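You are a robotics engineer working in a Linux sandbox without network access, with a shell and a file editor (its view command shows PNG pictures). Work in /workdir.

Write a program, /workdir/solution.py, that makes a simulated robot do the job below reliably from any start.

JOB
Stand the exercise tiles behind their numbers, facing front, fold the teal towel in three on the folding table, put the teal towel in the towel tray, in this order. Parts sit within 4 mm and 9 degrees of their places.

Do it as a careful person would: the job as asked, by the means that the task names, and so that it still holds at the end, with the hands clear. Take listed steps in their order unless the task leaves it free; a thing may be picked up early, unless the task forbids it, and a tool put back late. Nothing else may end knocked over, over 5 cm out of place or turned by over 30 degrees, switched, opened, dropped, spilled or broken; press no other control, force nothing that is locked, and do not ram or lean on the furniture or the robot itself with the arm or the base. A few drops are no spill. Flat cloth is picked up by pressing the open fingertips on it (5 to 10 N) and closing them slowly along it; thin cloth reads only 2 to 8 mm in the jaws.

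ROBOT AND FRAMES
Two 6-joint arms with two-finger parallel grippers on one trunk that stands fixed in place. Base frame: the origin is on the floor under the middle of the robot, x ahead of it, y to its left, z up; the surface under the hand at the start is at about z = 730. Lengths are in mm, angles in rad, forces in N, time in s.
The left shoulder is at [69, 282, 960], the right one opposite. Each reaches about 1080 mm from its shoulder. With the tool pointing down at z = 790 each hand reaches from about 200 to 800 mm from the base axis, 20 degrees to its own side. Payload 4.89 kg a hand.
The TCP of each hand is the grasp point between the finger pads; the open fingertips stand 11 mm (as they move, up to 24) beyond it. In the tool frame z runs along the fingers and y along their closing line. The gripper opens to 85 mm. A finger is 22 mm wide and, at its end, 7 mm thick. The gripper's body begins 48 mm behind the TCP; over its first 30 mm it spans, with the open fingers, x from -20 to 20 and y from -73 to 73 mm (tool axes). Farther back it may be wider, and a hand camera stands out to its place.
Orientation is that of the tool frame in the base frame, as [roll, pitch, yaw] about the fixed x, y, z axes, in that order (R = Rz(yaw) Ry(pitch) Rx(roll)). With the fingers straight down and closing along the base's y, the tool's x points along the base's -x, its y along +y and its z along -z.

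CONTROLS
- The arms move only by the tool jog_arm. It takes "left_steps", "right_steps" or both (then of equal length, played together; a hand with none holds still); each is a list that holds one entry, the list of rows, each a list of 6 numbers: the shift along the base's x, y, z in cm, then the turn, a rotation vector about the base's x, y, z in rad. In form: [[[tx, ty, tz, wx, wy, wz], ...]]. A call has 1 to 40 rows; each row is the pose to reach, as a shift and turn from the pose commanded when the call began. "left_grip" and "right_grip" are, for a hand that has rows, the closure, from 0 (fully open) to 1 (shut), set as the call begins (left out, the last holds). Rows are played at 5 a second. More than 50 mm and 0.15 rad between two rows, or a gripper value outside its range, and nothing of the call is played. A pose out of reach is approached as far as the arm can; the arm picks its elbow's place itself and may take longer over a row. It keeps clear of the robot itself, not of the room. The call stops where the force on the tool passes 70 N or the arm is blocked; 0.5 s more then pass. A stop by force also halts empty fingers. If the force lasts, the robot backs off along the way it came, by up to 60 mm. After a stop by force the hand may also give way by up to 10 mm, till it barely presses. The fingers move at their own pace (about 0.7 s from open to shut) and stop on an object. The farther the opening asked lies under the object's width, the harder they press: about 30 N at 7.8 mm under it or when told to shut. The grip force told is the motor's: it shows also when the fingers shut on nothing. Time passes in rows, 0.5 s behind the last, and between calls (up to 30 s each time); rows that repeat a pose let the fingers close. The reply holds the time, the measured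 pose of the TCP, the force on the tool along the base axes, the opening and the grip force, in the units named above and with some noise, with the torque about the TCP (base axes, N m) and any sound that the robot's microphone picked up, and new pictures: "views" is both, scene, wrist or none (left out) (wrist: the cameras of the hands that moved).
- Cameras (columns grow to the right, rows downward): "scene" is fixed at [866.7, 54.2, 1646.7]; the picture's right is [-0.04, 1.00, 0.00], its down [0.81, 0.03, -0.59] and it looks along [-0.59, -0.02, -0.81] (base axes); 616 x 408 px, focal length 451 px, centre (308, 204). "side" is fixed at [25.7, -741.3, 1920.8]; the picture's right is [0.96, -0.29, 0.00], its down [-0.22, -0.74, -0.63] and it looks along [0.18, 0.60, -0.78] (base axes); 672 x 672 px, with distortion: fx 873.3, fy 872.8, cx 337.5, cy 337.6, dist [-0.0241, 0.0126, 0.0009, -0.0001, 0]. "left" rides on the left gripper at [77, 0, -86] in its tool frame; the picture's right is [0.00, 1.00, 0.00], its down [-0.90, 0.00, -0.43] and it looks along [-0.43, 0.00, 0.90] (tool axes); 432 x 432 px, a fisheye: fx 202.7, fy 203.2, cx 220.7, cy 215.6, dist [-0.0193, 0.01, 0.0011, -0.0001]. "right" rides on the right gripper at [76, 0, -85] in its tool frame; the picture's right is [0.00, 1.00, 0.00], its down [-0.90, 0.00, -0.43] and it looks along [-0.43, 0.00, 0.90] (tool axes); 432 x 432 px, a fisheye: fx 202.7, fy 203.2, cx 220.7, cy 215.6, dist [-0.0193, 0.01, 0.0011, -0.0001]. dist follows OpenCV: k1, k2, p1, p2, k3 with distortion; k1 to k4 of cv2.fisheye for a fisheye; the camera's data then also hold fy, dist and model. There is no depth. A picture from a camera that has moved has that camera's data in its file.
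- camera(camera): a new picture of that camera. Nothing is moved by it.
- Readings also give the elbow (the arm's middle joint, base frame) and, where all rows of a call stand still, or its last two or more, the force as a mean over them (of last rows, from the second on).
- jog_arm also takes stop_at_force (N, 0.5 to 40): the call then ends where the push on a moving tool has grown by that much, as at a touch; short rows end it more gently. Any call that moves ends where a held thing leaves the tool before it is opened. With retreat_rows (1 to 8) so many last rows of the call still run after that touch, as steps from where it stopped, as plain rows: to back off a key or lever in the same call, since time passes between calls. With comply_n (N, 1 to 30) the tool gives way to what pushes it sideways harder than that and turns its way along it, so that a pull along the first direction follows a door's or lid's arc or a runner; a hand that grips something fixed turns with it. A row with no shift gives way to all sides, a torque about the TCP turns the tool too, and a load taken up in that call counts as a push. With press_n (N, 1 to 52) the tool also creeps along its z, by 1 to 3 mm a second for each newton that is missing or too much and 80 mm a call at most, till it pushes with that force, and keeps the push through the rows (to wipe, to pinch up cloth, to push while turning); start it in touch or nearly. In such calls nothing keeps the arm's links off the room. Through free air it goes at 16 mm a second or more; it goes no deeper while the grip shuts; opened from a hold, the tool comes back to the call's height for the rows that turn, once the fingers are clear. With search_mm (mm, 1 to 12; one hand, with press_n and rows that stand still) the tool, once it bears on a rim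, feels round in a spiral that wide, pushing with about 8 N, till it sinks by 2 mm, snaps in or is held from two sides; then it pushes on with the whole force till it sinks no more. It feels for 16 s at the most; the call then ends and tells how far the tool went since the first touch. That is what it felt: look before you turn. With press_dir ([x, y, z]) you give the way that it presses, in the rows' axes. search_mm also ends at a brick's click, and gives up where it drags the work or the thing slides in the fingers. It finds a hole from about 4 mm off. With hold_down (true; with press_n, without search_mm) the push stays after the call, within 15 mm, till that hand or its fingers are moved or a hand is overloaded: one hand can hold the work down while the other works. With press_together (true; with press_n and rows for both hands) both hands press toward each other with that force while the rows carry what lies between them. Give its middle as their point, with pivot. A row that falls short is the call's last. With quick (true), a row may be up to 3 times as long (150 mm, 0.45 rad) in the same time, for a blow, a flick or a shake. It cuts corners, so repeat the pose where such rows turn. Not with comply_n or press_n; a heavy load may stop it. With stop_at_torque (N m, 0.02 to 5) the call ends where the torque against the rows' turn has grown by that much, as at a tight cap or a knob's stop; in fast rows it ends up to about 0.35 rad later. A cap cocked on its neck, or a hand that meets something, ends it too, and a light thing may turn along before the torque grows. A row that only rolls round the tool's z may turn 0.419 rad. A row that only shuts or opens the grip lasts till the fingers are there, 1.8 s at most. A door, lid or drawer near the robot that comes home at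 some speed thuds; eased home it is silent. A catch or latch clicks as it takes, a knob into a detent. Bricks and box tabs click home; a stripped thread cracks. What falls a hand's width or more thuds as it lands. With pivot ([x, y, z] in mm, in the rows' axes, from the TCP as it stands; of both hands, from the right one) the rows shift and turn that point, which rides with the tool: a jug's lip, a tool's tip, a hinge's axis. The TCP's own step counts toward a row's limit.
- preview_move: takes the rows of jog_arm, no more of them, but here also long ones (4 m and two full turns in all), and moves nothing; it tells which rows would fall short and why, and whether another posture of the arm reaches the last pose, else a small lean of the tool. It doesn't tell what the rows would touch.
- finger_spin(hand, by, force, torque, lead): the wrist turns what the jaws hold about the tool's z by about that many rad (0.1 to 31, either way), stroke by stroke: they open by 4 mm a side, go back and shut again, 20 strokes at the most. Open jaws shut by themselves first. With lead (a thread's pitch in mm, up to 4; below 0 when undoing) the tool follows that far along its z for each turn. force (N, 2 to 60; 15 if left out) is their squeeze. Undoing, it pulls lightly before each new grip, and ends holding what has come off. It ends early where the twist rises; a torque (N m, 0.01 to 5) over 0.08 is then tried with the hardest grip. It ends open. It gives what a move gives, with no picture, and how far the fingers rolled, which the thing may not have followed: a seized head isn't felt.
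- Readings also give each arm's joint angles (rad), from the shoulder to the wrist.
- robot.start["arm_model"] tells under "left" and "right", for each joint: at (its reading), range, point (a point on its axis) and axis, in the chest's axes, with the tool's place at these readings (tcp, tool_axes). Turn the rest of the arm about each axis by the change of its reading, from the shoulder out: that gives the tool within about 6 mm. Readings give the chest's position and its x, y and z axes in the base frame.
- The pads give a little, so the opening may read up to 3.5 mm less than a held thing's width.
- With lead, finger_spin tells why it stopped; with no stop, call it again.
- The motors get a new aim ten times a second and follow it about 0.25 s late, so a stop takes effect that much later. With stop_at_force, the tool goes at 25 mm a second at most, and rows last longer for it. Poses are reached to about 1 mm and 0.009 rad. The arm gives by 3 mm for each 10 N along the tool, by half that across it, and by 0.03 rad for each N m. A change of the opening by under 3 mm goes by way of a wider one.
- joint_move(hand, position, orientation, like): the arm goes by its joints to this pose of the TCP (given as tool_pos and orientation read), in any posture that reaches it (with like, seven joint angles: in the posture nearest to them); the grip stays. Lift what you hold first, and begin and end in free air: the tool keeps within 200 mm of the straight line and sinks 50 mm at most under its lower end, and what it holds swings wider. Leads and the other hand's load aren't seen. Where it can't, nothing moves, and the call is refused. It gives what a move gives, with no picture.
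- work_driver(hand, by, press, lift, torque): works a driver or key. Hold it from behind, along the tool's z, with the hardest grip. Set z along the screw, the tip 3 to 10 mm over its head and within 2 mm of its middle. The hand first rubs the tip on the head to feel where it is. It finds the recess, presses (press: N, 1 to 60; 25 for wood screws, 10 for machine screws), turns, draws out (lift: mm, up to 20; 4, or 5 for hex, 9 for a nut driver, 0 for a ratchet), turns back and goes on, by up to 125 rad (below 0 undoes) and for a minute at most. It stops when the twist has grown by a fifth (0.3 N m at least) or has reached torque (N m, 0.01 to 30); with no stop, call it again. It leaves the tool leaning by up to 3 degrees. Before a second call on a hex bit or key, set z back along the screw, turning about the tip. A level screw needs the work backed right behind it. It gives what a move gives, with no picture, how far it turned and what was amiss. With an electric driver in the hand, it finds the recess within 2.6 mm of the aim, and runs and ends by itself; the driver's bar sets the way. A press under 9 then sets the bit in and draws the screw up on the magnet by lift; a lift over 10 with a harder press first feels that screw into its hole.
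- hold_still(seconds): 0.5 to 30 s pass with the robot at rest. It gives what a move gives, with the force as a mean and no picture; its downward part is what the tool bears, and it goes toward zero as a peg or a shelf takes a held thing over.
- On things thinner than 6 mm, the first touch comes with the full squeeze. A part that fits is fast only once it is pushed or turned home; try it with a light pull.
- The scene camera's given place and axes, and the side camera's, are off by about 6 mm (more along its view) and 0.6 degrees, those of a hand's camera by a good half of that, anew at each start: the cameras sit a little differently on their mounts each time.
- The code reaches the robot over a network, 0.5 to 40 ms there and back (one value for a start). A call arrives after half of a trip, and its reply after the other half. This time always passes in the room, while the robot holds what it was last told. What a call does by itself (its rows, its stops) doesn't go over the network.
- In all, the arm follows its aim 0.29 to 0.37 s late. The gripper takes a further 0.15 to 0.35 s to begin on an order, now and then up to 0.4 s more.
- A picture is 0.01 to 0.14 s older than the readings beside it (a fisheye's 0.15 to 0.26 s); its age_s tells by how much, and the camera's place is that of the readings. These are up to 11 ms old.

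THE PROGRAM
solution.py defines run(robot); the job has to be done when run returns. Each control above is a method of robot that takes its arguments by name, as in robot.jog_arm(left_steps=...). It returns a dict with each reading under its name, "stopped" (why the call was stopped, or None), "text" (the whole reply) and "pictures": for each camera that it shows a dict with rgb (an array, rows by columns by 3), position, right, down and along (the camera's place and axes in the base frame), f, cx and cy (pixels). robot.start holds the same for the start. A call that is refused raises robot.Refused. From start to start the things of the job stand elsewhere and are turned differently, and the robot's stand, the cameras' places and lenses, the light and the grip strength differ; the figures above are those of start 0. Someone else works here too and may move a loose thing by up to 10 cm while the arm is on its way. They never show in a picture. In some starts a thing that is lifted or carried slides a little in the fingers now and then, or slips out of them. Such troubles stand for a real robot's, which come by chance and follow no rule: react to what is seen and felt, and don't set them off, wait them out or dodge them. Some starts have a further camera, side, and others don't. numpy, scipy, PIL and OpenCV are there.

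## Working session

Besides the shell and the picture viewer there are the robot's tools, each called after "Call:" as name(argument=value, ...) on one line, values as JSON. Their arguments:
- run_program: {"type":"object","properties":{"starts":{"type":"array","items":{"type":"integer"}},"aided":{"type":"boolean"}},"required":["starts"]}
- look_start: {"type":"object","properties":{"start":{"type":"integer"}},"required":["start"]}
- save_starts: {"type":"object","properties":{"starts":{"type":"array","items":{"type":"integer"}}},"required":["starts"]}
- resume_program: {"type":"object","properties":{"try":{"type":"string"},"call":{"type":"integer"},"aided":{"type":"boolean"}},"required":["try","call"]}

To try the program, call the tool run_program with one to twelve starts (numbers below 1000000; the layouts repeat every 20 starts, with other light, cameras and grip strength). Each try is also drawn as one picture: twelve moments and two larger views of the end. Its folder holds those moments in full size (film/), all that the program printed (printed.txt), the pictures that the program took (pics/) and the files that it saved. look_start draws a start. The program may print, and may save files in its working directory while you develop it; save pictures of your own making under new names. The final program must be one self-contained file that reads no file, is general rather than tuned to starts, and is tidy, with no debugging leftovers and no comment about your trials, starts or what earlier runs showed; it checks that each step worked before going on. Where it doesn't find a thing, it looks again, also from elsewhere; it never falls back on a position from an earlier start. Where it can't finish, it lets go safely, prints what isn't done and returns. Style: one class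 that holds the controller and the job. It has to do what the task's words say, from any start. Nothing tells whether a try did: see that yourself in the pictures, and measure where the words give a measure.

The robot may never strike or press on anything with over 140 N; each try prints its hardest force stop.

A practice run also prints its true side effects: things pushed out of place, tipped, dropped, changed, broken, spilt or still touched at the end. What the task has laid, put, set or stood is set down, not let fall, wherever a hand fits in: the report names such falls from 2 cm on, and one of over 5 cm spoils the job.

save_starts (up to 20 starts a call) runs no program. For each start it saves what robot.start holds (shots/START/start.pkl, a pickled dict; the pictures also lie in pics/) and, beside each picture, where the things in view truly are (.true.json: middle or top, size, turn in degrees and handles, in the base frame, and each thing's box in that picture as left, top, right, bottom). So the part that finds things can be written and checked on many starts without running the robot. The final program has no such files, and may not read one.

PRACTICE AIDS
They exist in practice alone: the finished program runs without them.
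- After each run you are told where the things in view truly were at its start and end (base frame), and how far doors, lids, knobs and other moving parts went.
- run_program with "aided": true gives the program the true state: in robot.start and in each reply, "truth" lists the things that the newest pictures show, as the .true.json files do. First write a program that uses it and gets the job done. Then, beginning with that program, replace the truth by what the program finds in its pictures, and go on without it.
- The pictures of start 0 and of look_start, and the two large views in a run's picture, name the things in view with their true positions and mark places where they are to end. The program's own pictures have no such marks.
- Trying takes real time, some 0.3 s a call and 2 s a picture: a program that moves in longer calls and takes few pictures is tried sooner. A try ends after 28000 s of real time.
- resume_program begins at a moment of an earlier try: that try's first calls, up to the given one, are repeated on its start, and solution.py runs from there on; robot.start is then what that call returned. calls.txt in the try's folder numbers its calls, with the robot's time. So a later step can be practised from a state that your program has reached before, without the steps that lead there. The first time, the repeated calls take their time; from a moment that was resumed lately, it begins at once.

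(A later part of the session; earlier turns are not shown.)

View /workdir/pics/sc0.png

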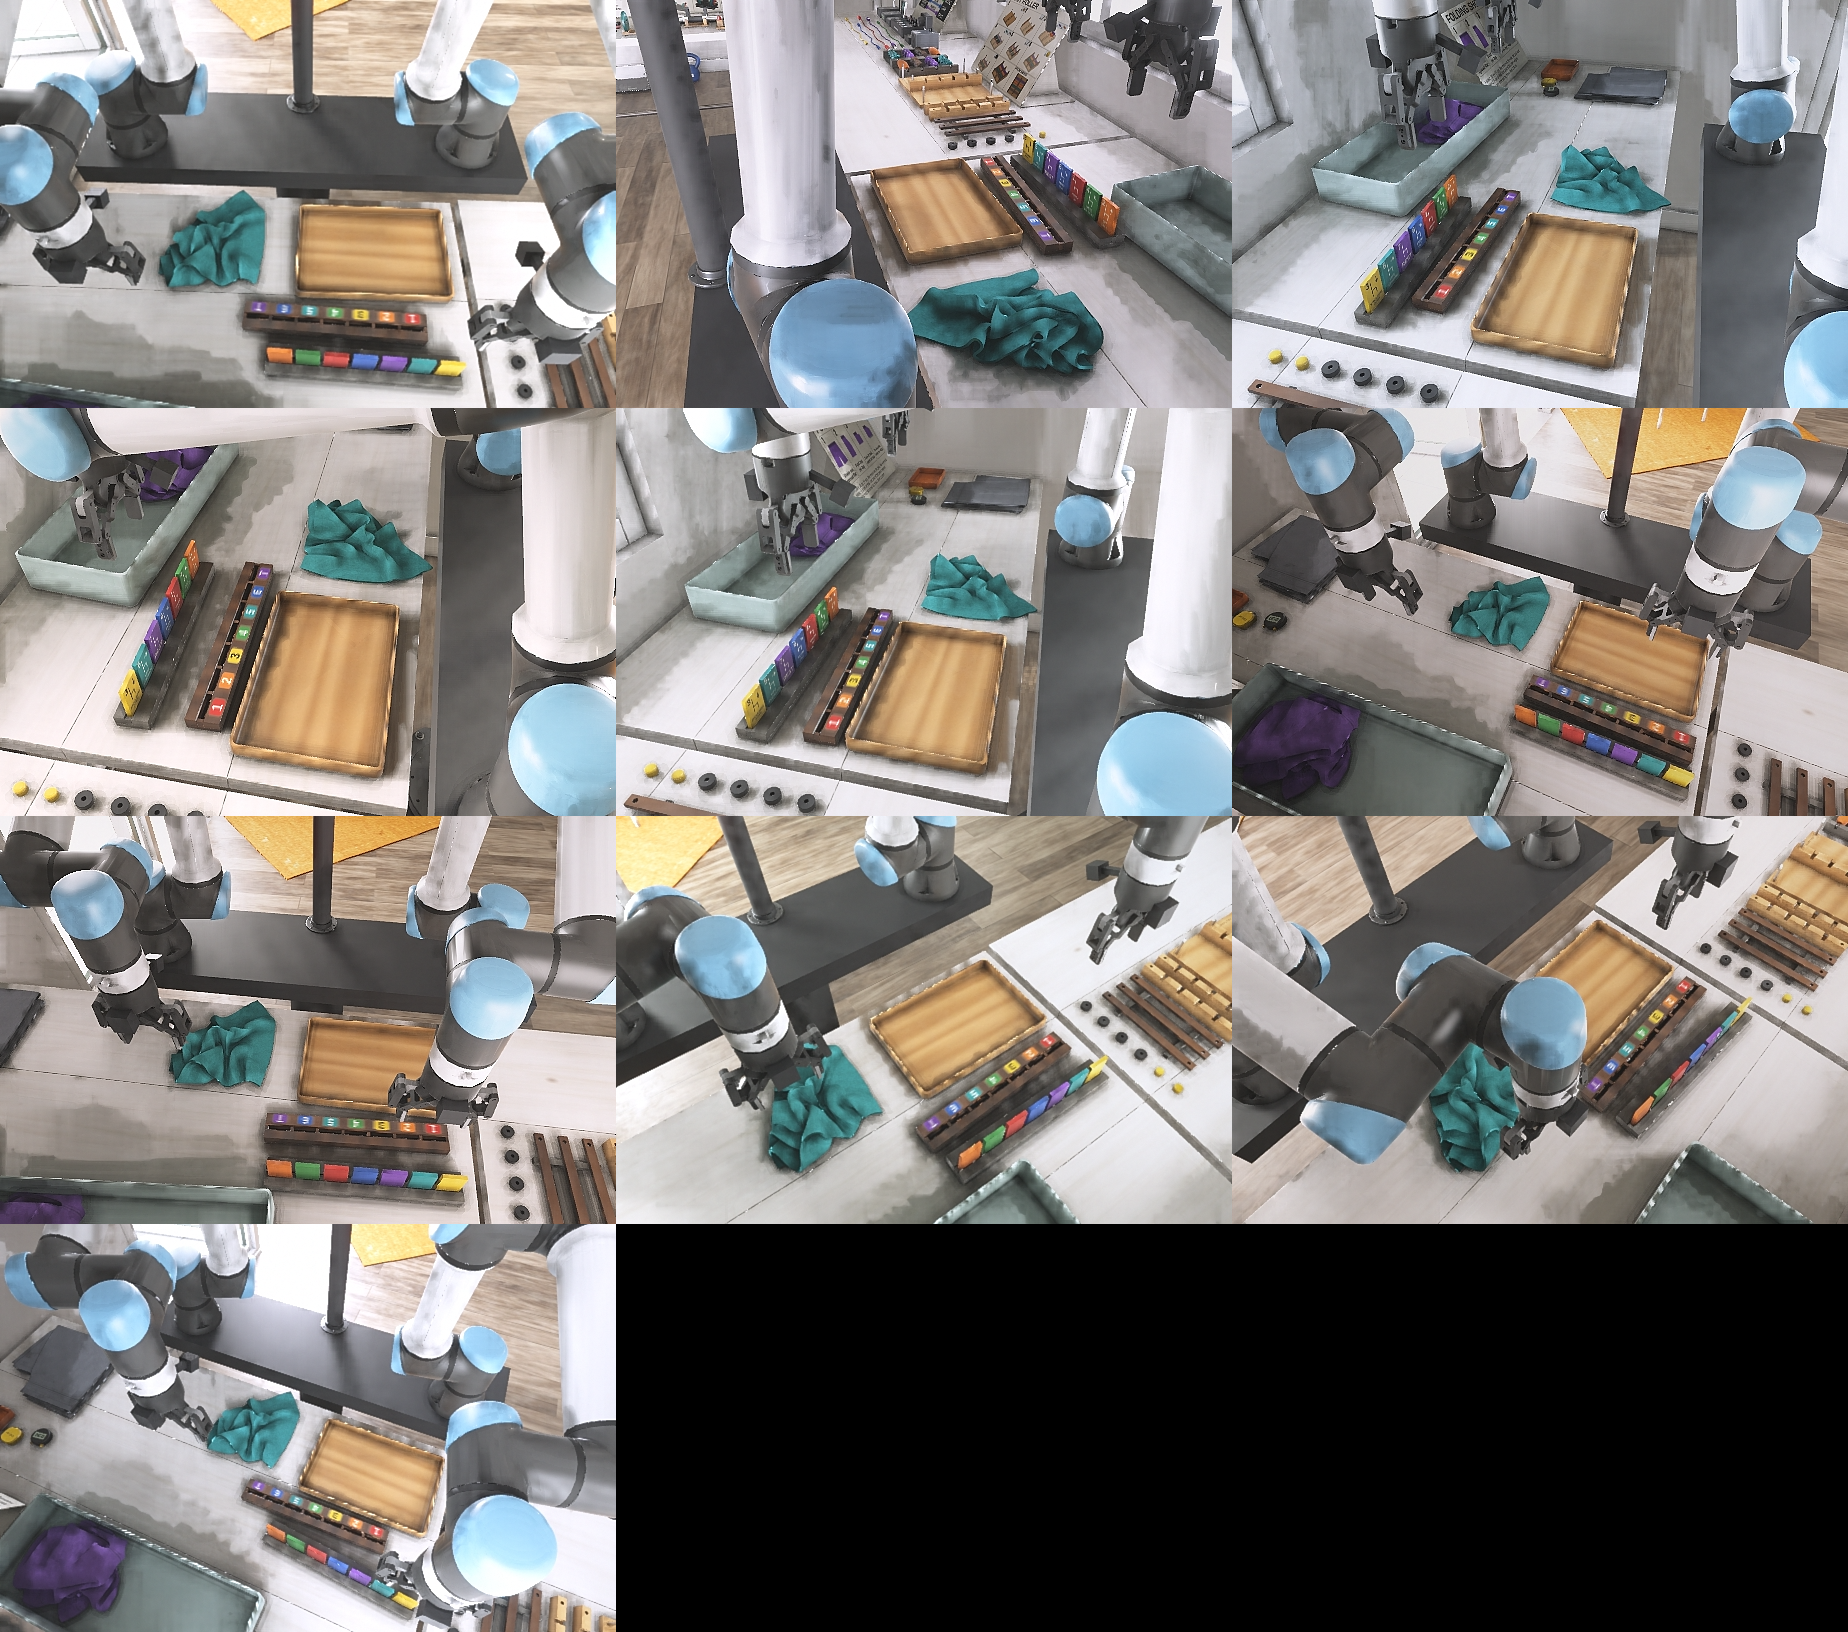

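View /workdir/pics/sc1.png

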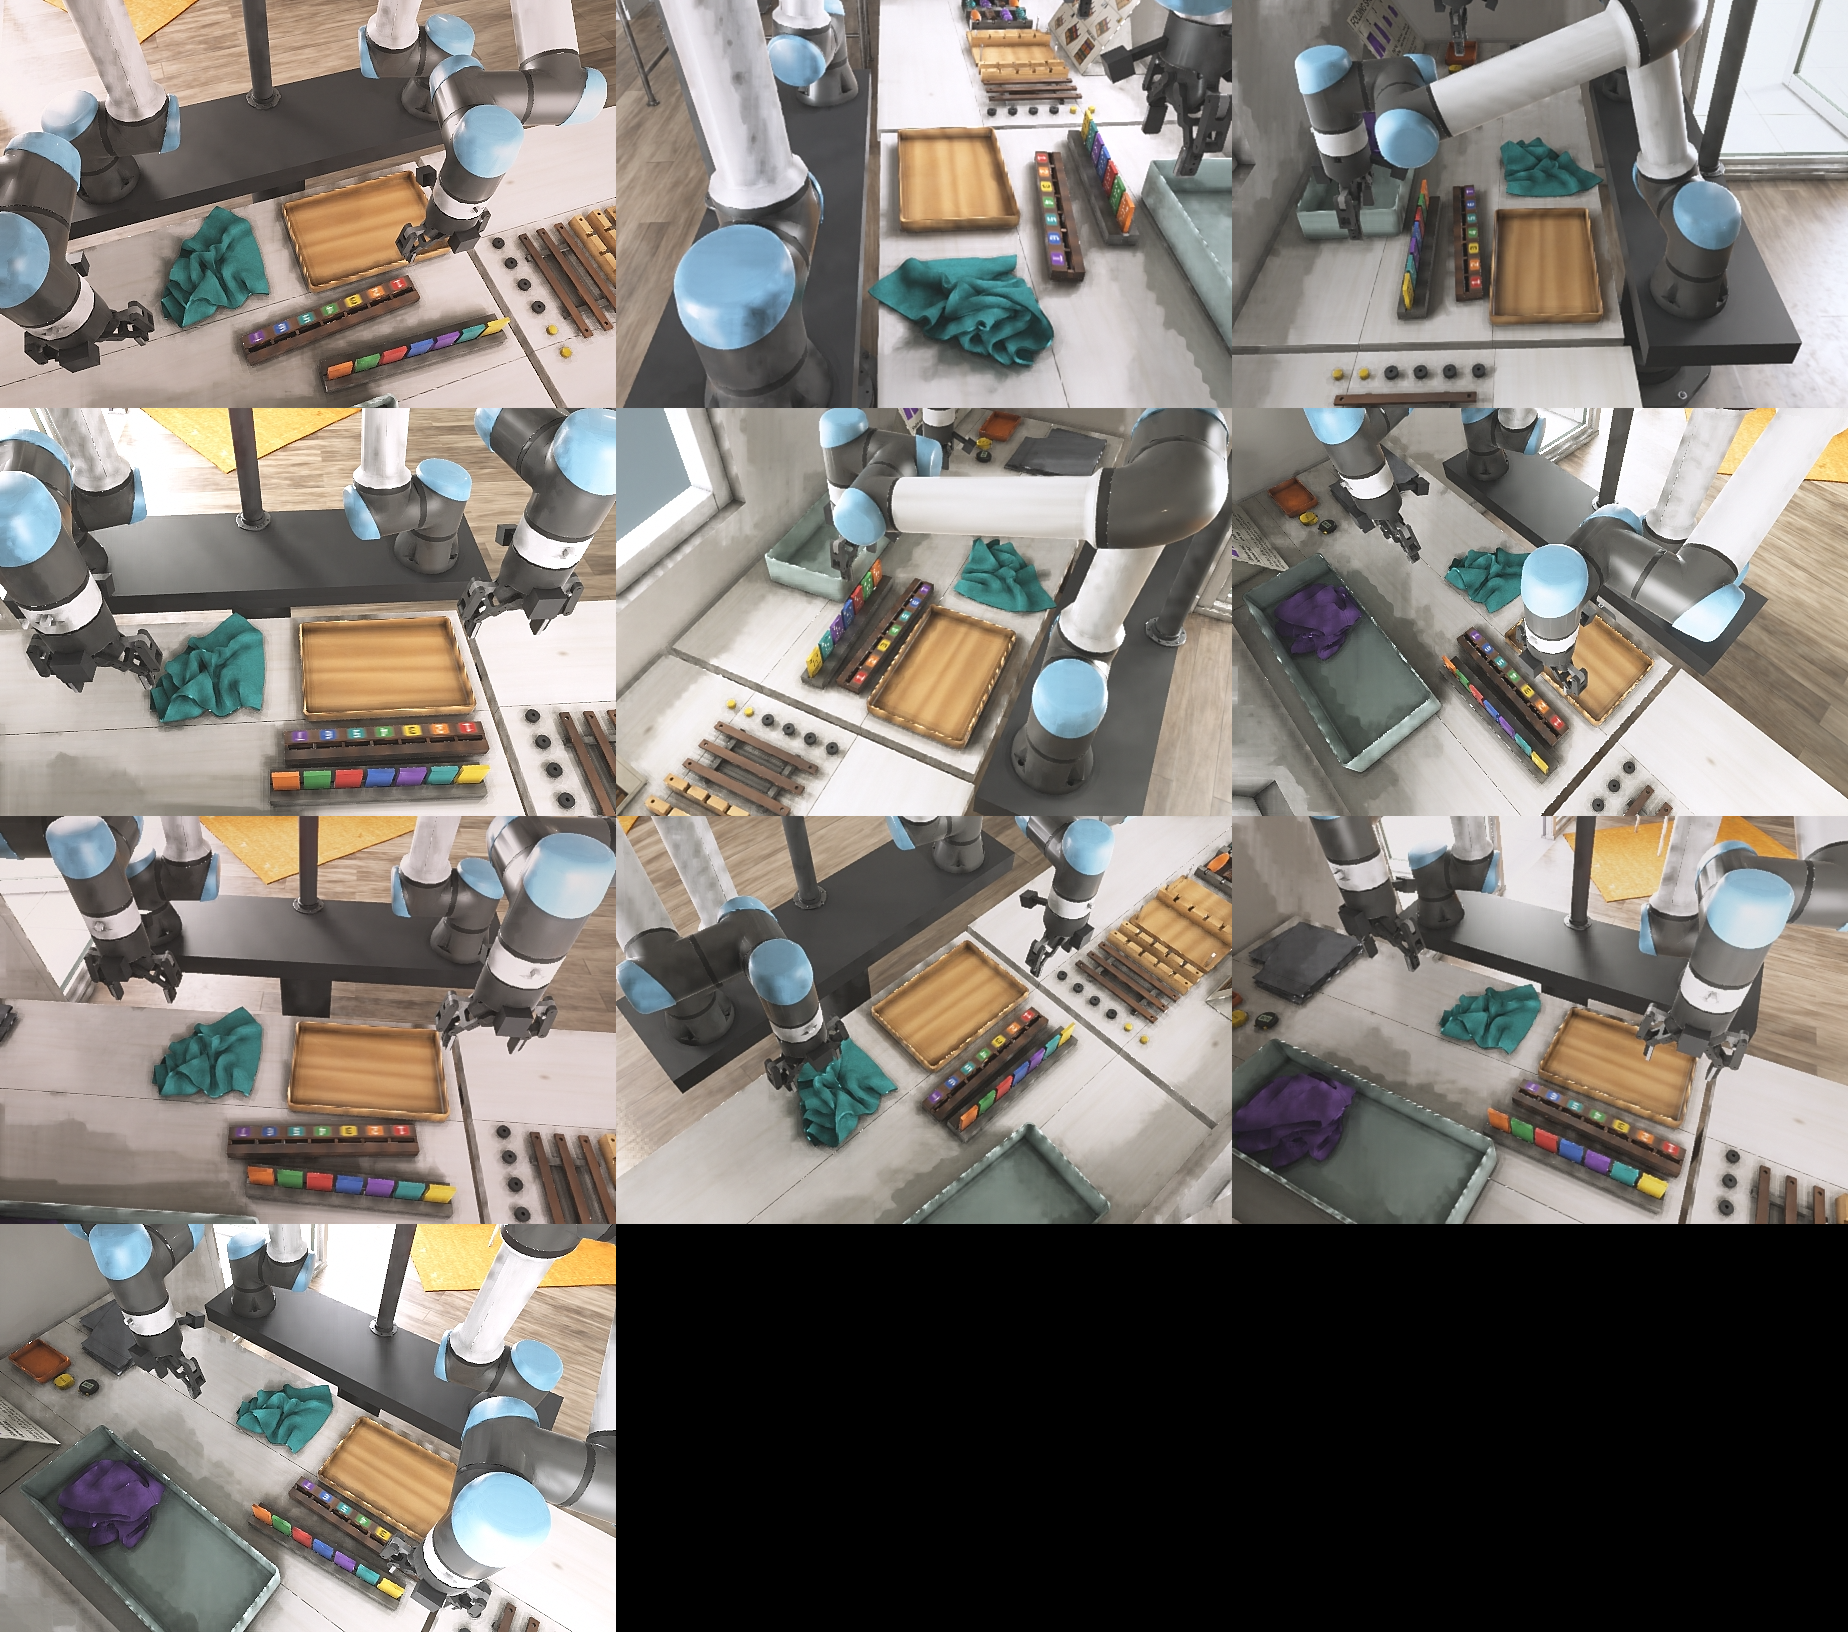

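```bash
cd /workdir; cat > solution.py <<'E'
import numpy as np, pickle
from scipy.spatial.transform import Rotation as Rot
DOWN=np.array([[-1,0,0],[0,1,0],[0,0,-1.]])
def run(robot):
    st=robot.start
    cur={h:[np.array(st[h+'_tool_pos'],float),Rot.from_euler('xyz',st[h+'_orientation']).as_matrix()] for h in('left','right')}
    def go(h,p,R=None,**k):
        p0,R0=cur[h]; R=R0 if R is None else R
        d=np.array(p,float)-p0; w=Rot.from_matrix(R@R0.T).as_rotvec()
        n=int(max(1,np.ceil(np.linalg.norm(d)/40),np.ceil(np.linalg.norm(w)/.12)))
        rows=[list(np.r_[d/10,w]*(i+1)/n) for i in range(n)]
        rows+= [rows[-1]]*2
        r=robot.jog_arm(**{h+'_steps':[rows]},**k)
        cur[h]=[np.array(p,float),R]
        print(r['text'])
        return r
    def Rz(a): return Rot.from_euler('z',a,degrees=True).as_matrix()
    def Ry(a): return Rot.from_euler('y',a,degrees=True).as_matrix()
    go('right',[450,-500,1000])
    go('left',[560,120,960],DOWN,views='both')
    go('left',[560,120,880],DOWN,views='wrist')
    go('left',[540,220,860],DOWN,views='wrist')
    go('left',[540,20,860],DOWN,views='wrist')
    go('left',[500,200,860],Ry(-25)@DOWN,views='wrist')
    go('left',[500,40,860],Ry(-25)@DOWN,views='wrist')
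    go('left',[580,100,860],Ry(20)@DOWN,views='wrist')
    go('left',[500,300,1000],DOWN)
    go('right',[450,-200,1000],DOWN,views='wrist')
    go('right',[400,-200,880],DOWN,views='wrist')
    go('right',[550,-500,1100],DOWN,views='wrist')
    go('right',[650,-700,1000],Rz(-30)@Ry(-25)@DOWN,views='wrist')
    r=robot.camera(camera='side')
    print(r.keys(), r['text'])
E
```

```text
(no output)
```

Call:
run_program(starts=[0], aided=true)

```text
start 0: the program ran to its end; ended at 29 s after 14 calls; force stops 0; side effects: none; picture: runs/002_start0/film.png
truly, at the start (base frame, mm): exercise stand middle [517.0, 91.0, 743.0], turned -92.0 degrees; exercise tile middle [605.0, 93.0, 777.0], turned -92.0 degrees; exercise tile middle [601.0, -13.0, 777.0], turned -92.0 degrees; exercise tile middle [612.0, 305.0, 777.0], turned -92.0 degrees; exercise tile middle [603.0, 40.0, 777.0], turned -92.0 degrees; exercise tile middle [610.0, 252.0, 777.0], turned -92.0 degrees; exercise tile middle [607.0, 146.0, 777.0], turned -92.0 degrees; exercise tile middle [609.0, 199.0, 777.0], turned -92.0 degrees; teal towel middle [351.0, -201.0, 750.0], its own corners [[349.0, -227.0, 733.0], [418.0, -303.0, 737.0], [436.0, -81.0, 743.0], [172.0, -141.0, 733.0]], 33% lying open; folding table top [585.0, -345.0, 730.0], turned -90.0 degrees; towel tray top [345.0, 175.0, 735.0], turned -90.0 degrees; thumb nut middle [637.0, 455.0, 737.0], turned -90.0 degrees; press cap middle [688.0, 455.0, 738.0], turned -90.0 degrees; thumb nut middle [583.0, 455.0, 737.0], turned -90.0 degrees; press cap middle [736.0, 455.0, 738.0], turned -90.0 degrees; tile holder middle [603.0, 146.0, 743.0], turned -92.0 degrees
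truly, at the end (base frame, mm): exercise stand middle [517.0, 91.0, 743.0], turned -92.0 degrees; exercise tile middle [605.0, 93.0, 777.0], turned -92.0 degrees; exercise tile middle [601.0, -13.0, 777.0], turned -92.0 degrees; exercise tile middle [612.0, 305.0, 777.0], turned -92.0 degrees; exercise tile middle [603.0, 40.0, 777.0], turned -92.0 degrees; exercise tile middle [610.0, 252.0, 777.0], turned -92.0 degrees; exercise tile middle [607.0, 146.0, 777.0], turned -92.0 degrees; exercise tile middle [609.0, 199.0, 777.0], turned -92.0 degrees; teal towel middle [351.0, -201.0, 750.0], its own corners [[349.0, -227.0, 733.0], [418.0, -303.0, 737.0], [436.0, -81.0, 743.0], [172.0, -141.0, 733.0]], 33% lying open; folding table top [585.0, -345.0, 730.0], turned -90.0 degrees; towel tray top [345.0, 175.0, 735.0], turned -90.0 degrees; stopwatch middle [601.0, -730.0, 739.0], turned -82.0 degrees; tape measure middle [628.0, -810.0, 739.0], turned -96.0 degrees; thumb nut middle [475.0, 455.0, 737.0], turned -90.0 degrees; thumb nut middle [529.0, 455.0, 737.0], turned -90.0 degrees; folding card middle [869.0, -835.0, 863.0], turned -90.0 degrees
_force: [-0.1, -1.0, -0.8]
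left_mean force: [-0.08, 0.25, 0.13]
left_ft_torque: [-0.03, 0.01, 0.0]
left_grip_width: 85.1
left_grasp_force: 0.1
left_joint angles: [-0.031, -0.072, 0.0, 2.009, 1.939, 1.569, -0.031]
left_elbow: [31.0, 411.0, 1384.4]
right_tool_pos: [401.0, -201.6, 880.3]
right_orientation: [-3.142, 0.0, -3.142]
right_force: [0.1, 0.3, 0.3]
right_mean force: [0.37, -0.39, -0.29]
right_ft_torque: [-0.02, -0.03, -0.01]
right_grip_width: 85.2
right_grasp_force: 0.1
right_joint angles: [0.232, -0.021, 0.0, 2.327, 2.306, 1.571, 0.232]
right_elbow: [49.8, -413.8, 1384.9]
right joints allow a turn about the tool's z of: [2.793, -3.142]
chest position: [0.0, -0.0, 959.9]
chest axes: [[1.0, 0.0, 0.0], [0.0, 1.0, 0.0], [0.0, 0.0, 1.0]]
time: 26.2
left_tool_pos: [499.6, 299.4, 1001.3]
left_orientation: [-3.14, 0.002, -3.14]
left_force: [0.1, 0.8, -0.5]
left_mean force: [-0.28, 0.28, 0.13]
left_ft_torque: [0.02, -0.04, -0.03]
left_grip_width: 85.1
left_grasp_force: 0.2
left_joint angles: [-0.031, -0.072, 0.0, 2.009, 1.939, 1.569, -0.031]
left_elbow: [31.0, 411.0, 1384.4]
right_tool_pos: [549.0, -497.6, 1100.1]
right_orientation: [-3.142, 0.0, -3.142]
right_force: [-0.1, -1.5, 0.0]
right_mean force: [0.44, -0.04, 0.93]
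right_ft_torque: [0.0, 0.02, 0.0]
right_grip_width: 85.2
right_grasp_force: 0.0
right_joint angles: [-0.431, -0.031, 0.0, 1.71, 1.679, 1.571, -0.431]
right_elbow: [53.2, -406.2, 1383.5]
right joints allow a turn about the tool's z of: [3.491, -2.618]
chest position: [0.0, -0.0, 959.9]
chest axes: [[1.0, 0.0, 0.0], [0.0, 1.0, 0.0], [0.0, 0.0, 1.0]]
time: 28.7
left_tool_pos: [499.7, 299.3, 1001.3]
left_orientation: [-3.14, 0.0, -3.14]
left_force: [0.3, 0.5, 0.1]
left_mean force: [0.29, 0.23, -0.08]
left_ft_torque: [0.02, 0.01, 0.02]
left_grip_width: 85.1
left_grasp_force: 0.1
left_joint angles: [-0.031, -0.072, 0.0, 2.009, 1.939, 1.569, -0.03]
left_elbow: [31.0, 411.0, 1384.4]
right_tool_pos: [647.9, -701.4, 999.8]
right_orientation: [3.142, 0.434, 2.618]
right_force: [-0.5, -0.5, 0.3]
right_mean force: [0.35, -0.63, 0.28]
right_ft_torque: [-0.02, -0.01, 0.0]
right_grip_width: 85.2
right_grasp_force: 0.0
right_joint angles: [-0.679, 0.243, 0.0, 1.848, 2.522, 1.504, -0.141]
right_elbow: [143.7, -477.2, 1370.4]
right joints allow a turn about the tool's z of: [3.142, -2.793]
chest position: [0.0, -0.1, 959.9]
chest axes: [[1.0, 0.0, 0.0], [0.0, 1.0, 0.0001], [0.0, -0.0001, 1.0]]
dict_keys(['stopped', 'text', 'taken', 'truth', 'pictures']) taken
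```

```bash
cd /workdir; ls runs runs/002_start0 runs/002_start0/*/; cat runs/002_start0/calls.txt; cat > mont.py <<'E'
import sys
from PIL import Image, ImageDraw
def mont(files,out,cols=3,size=None):
    ims=[Image.open(f).convert('RGB') for f in files]
    if size: ims=[im.resize((size,int(im.height*size/im.width)),Image.LANCZOS) for im in ims]
    w=max(i.width for i in ims);h=max(i.height for i in ims)
    W=Image.new('RGB',(w*min(cols,len(ims)),h*((len(ims)+cols-1)//cols)))
    for k,im in enumerate(ims):
        ImageDraw.Draw(im).text((3,3),files[k].split('/')[-1],fill=(255,0,0))
        W.paste(im,(w*(k%cols),h*(k//cols)))
    W.save(out)
if __name__=='__main__':
    mont(sys.argv[4:],sys.argv[1],int(sys.argv[2]),int(sys.argv[3]) or None)
E
python3 mont.py pics/m.png 3 648 $(ls runs/002_start0/pics/*left.png | tail -7|head -6)
```

```text
runs:
002_start0

runs/002_start0:
calls.txt
film
film.png
pics
printed.txt
solution.py

runs/002_start0/film/:
00_0s.png
01_5s.png
02_5s.png
03_10s.png
04_10s.png
05_16s.png
06_16s.png
07_21s.png
08_21s.png
09_26s.png
10_26s.png
11_29s.png

runs/002_start0/pics/:
000_left.json
000_left.png
000_right.json
000_right.png
000_scene.json
000_scene.png
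000_side.json
000_side.png
002_left.json
002_left.png
002_scene.json
002_scene.png
003_left.json
003_left.png
004_left.json
004_left.png
005_left.json
005_left.png
007_left.json
007_left.png
008_left.json
008_left.png
009_left.json
009_left.png
012_right.json
012_right.png
014_right.json
014_right.png
015_right.json
015_right.png
017_right.json
017_right.png
018_side.json
018_side.png
1 2.5 s jog_arm
2 4.7 s jog_arm
3 6.1 s jog_arm
4 7.8 s jog_arm
5 9.8 s jog_arm
6 11.8 s jog_arm
7 13.7 s jog_arm
8 16.1 s jog_arm
9 18.5 s jog_arm
10 21.1 s jog_arm
11 23.0 s jog_arm
12 26.2 s jog_arm
13 28.7 s jog_arm
14 28.7 s camera
```

View /workdir/pics/m.png

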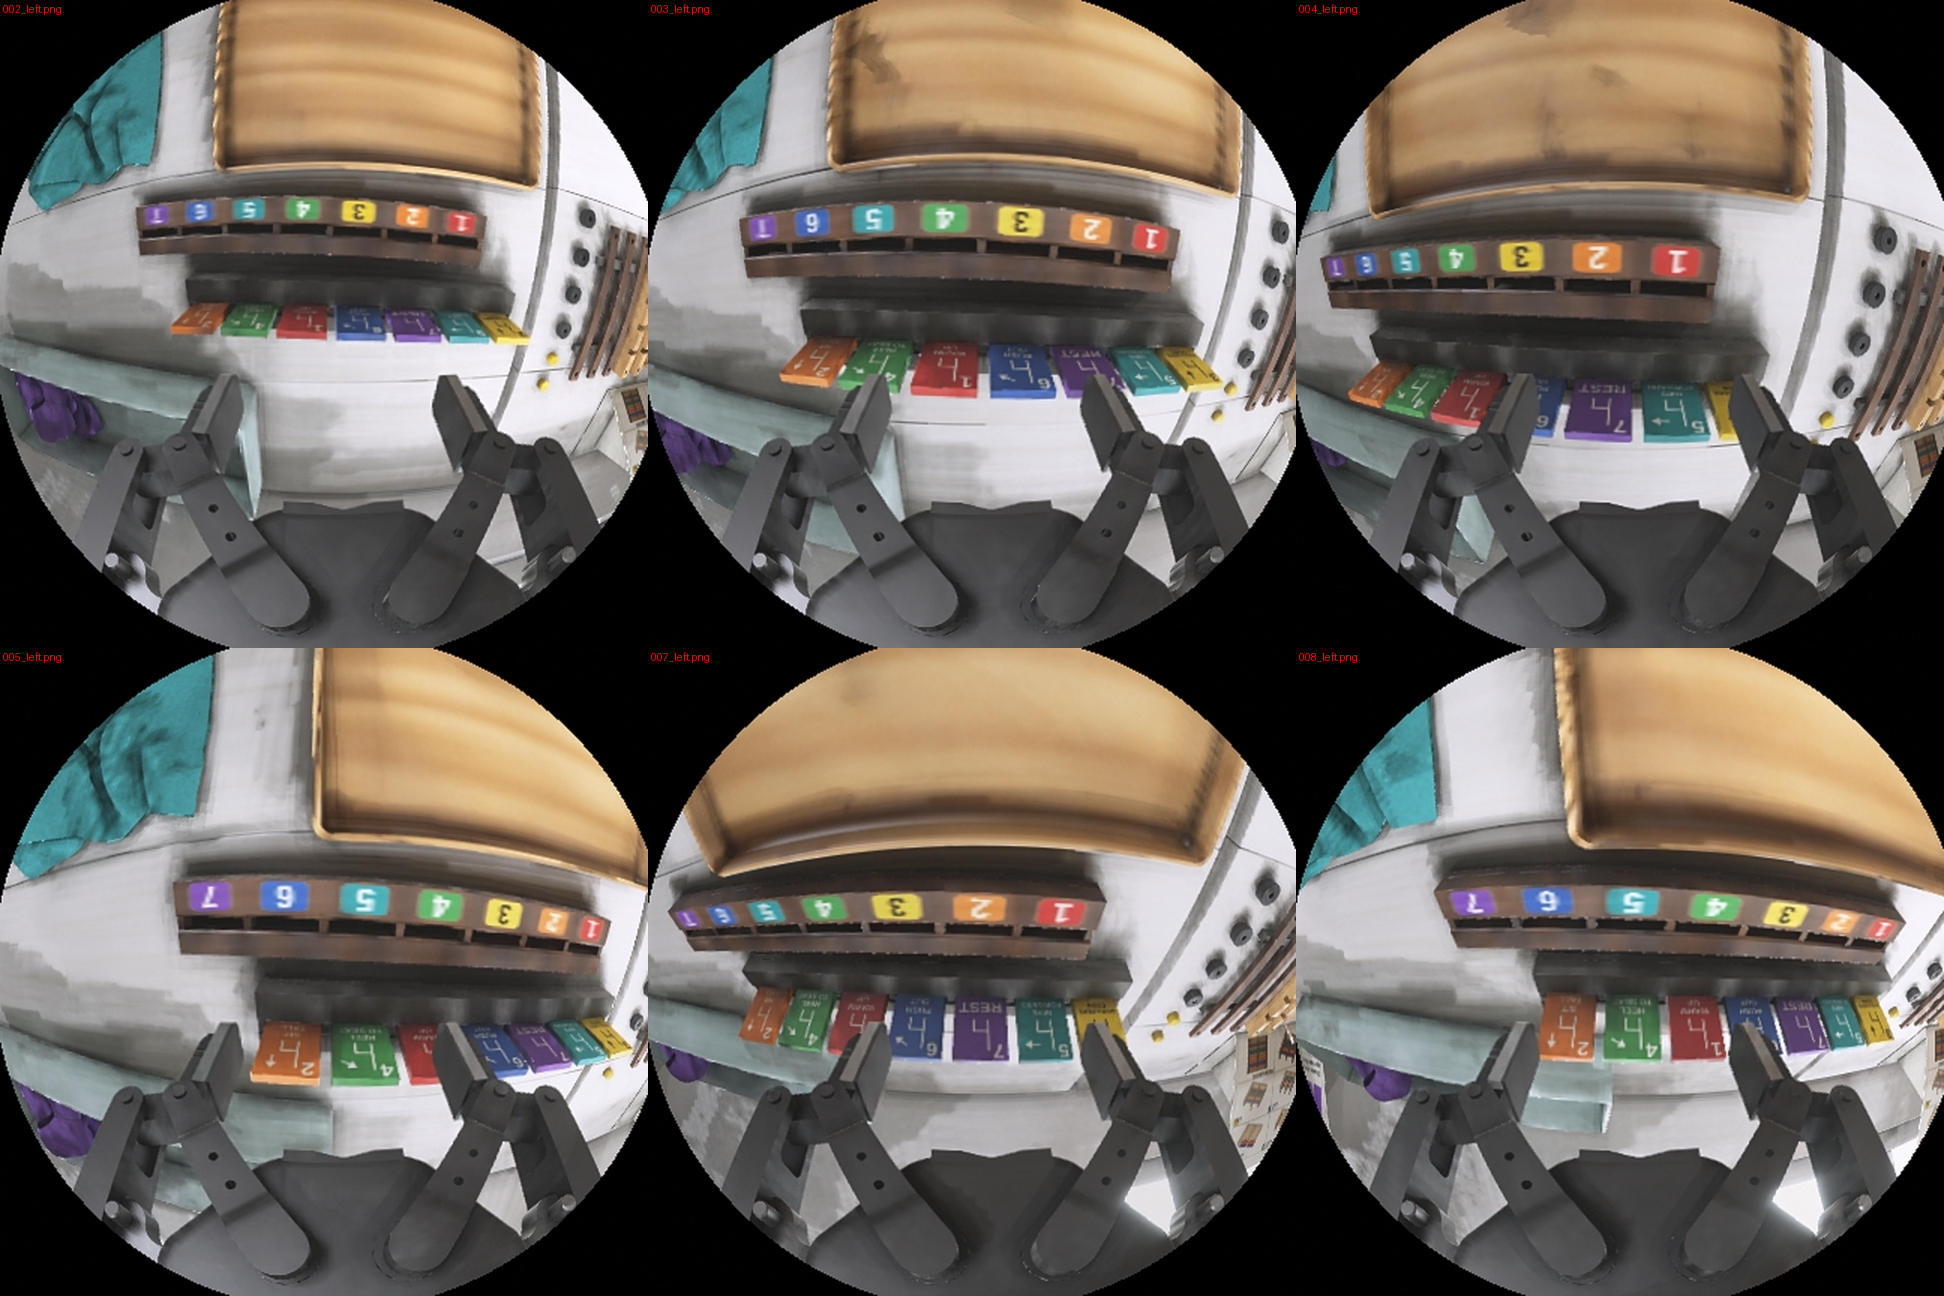

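```bash
cd /workdir; python3 mont.py pics/m.png 2 800 $(ls runs/002_start0/pics/*right.png | tail -4); cat runs/002_start0/printed.txt | head -30
```

```text
time: 2.5
left_tool_pos: [648.3, 323.4, 1040.2]
left_orientation: [3.141, 0.0, 3.141]
left_force: [1.0, 0.4, -0.9]
left_mean force: [0.06, 0.06, 0.1]
left_ft_torque: [0.0, 0.01, -0.03]
left_grip_width: 85.1
left_grasp_force: 0.1
left_joint angles: [-0.065, 0.237, 0.0, 1.569, 1.806, 1.571, -0.065]
left_elbow: [160.3, 418.9, 1374.1]
right_tool_pos: [449.9, -501.2, 998.8]
right_orientation: [-3.142, 0.0, -3.142]
right_force: [-0.1, -0.8, -0.1]
right_mean force: [-0.11, -0.58, 0.15]
right_ft_torque: [0.04, -0.01, 0.01]
right_grip_width: 85.2
right_grasp_force: 0.1
right_joint angles: [-0.548, -0.222, 0.0, 2.142, 1.918, 1.571, -0.55]
right_elbow: [-15.5, -362.9, 1377.4]
right joints allow a turn about the tool's z of: [3.491, -2.443]
chest position: [0.0, -0.0, 959.9]
chest axes: [[1.0, 0.0, 0.0], [0.0, 1.0, 0.0], [0.0, 0.0, 1.0]]
time: 4.7
left_tool_pos: [562.2, 122.5, 959.0]
left_orientation: [3.141, 0.0, 3.141]
left_force: [0.2, 0.0, 0.5]
left_mean force: [-0.45, -0.66, -0.18]
left_ft_torque: [0.0, -0.03, -0.02]
left_grip_width: 85.1
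left_grasp_force: 0.0
```

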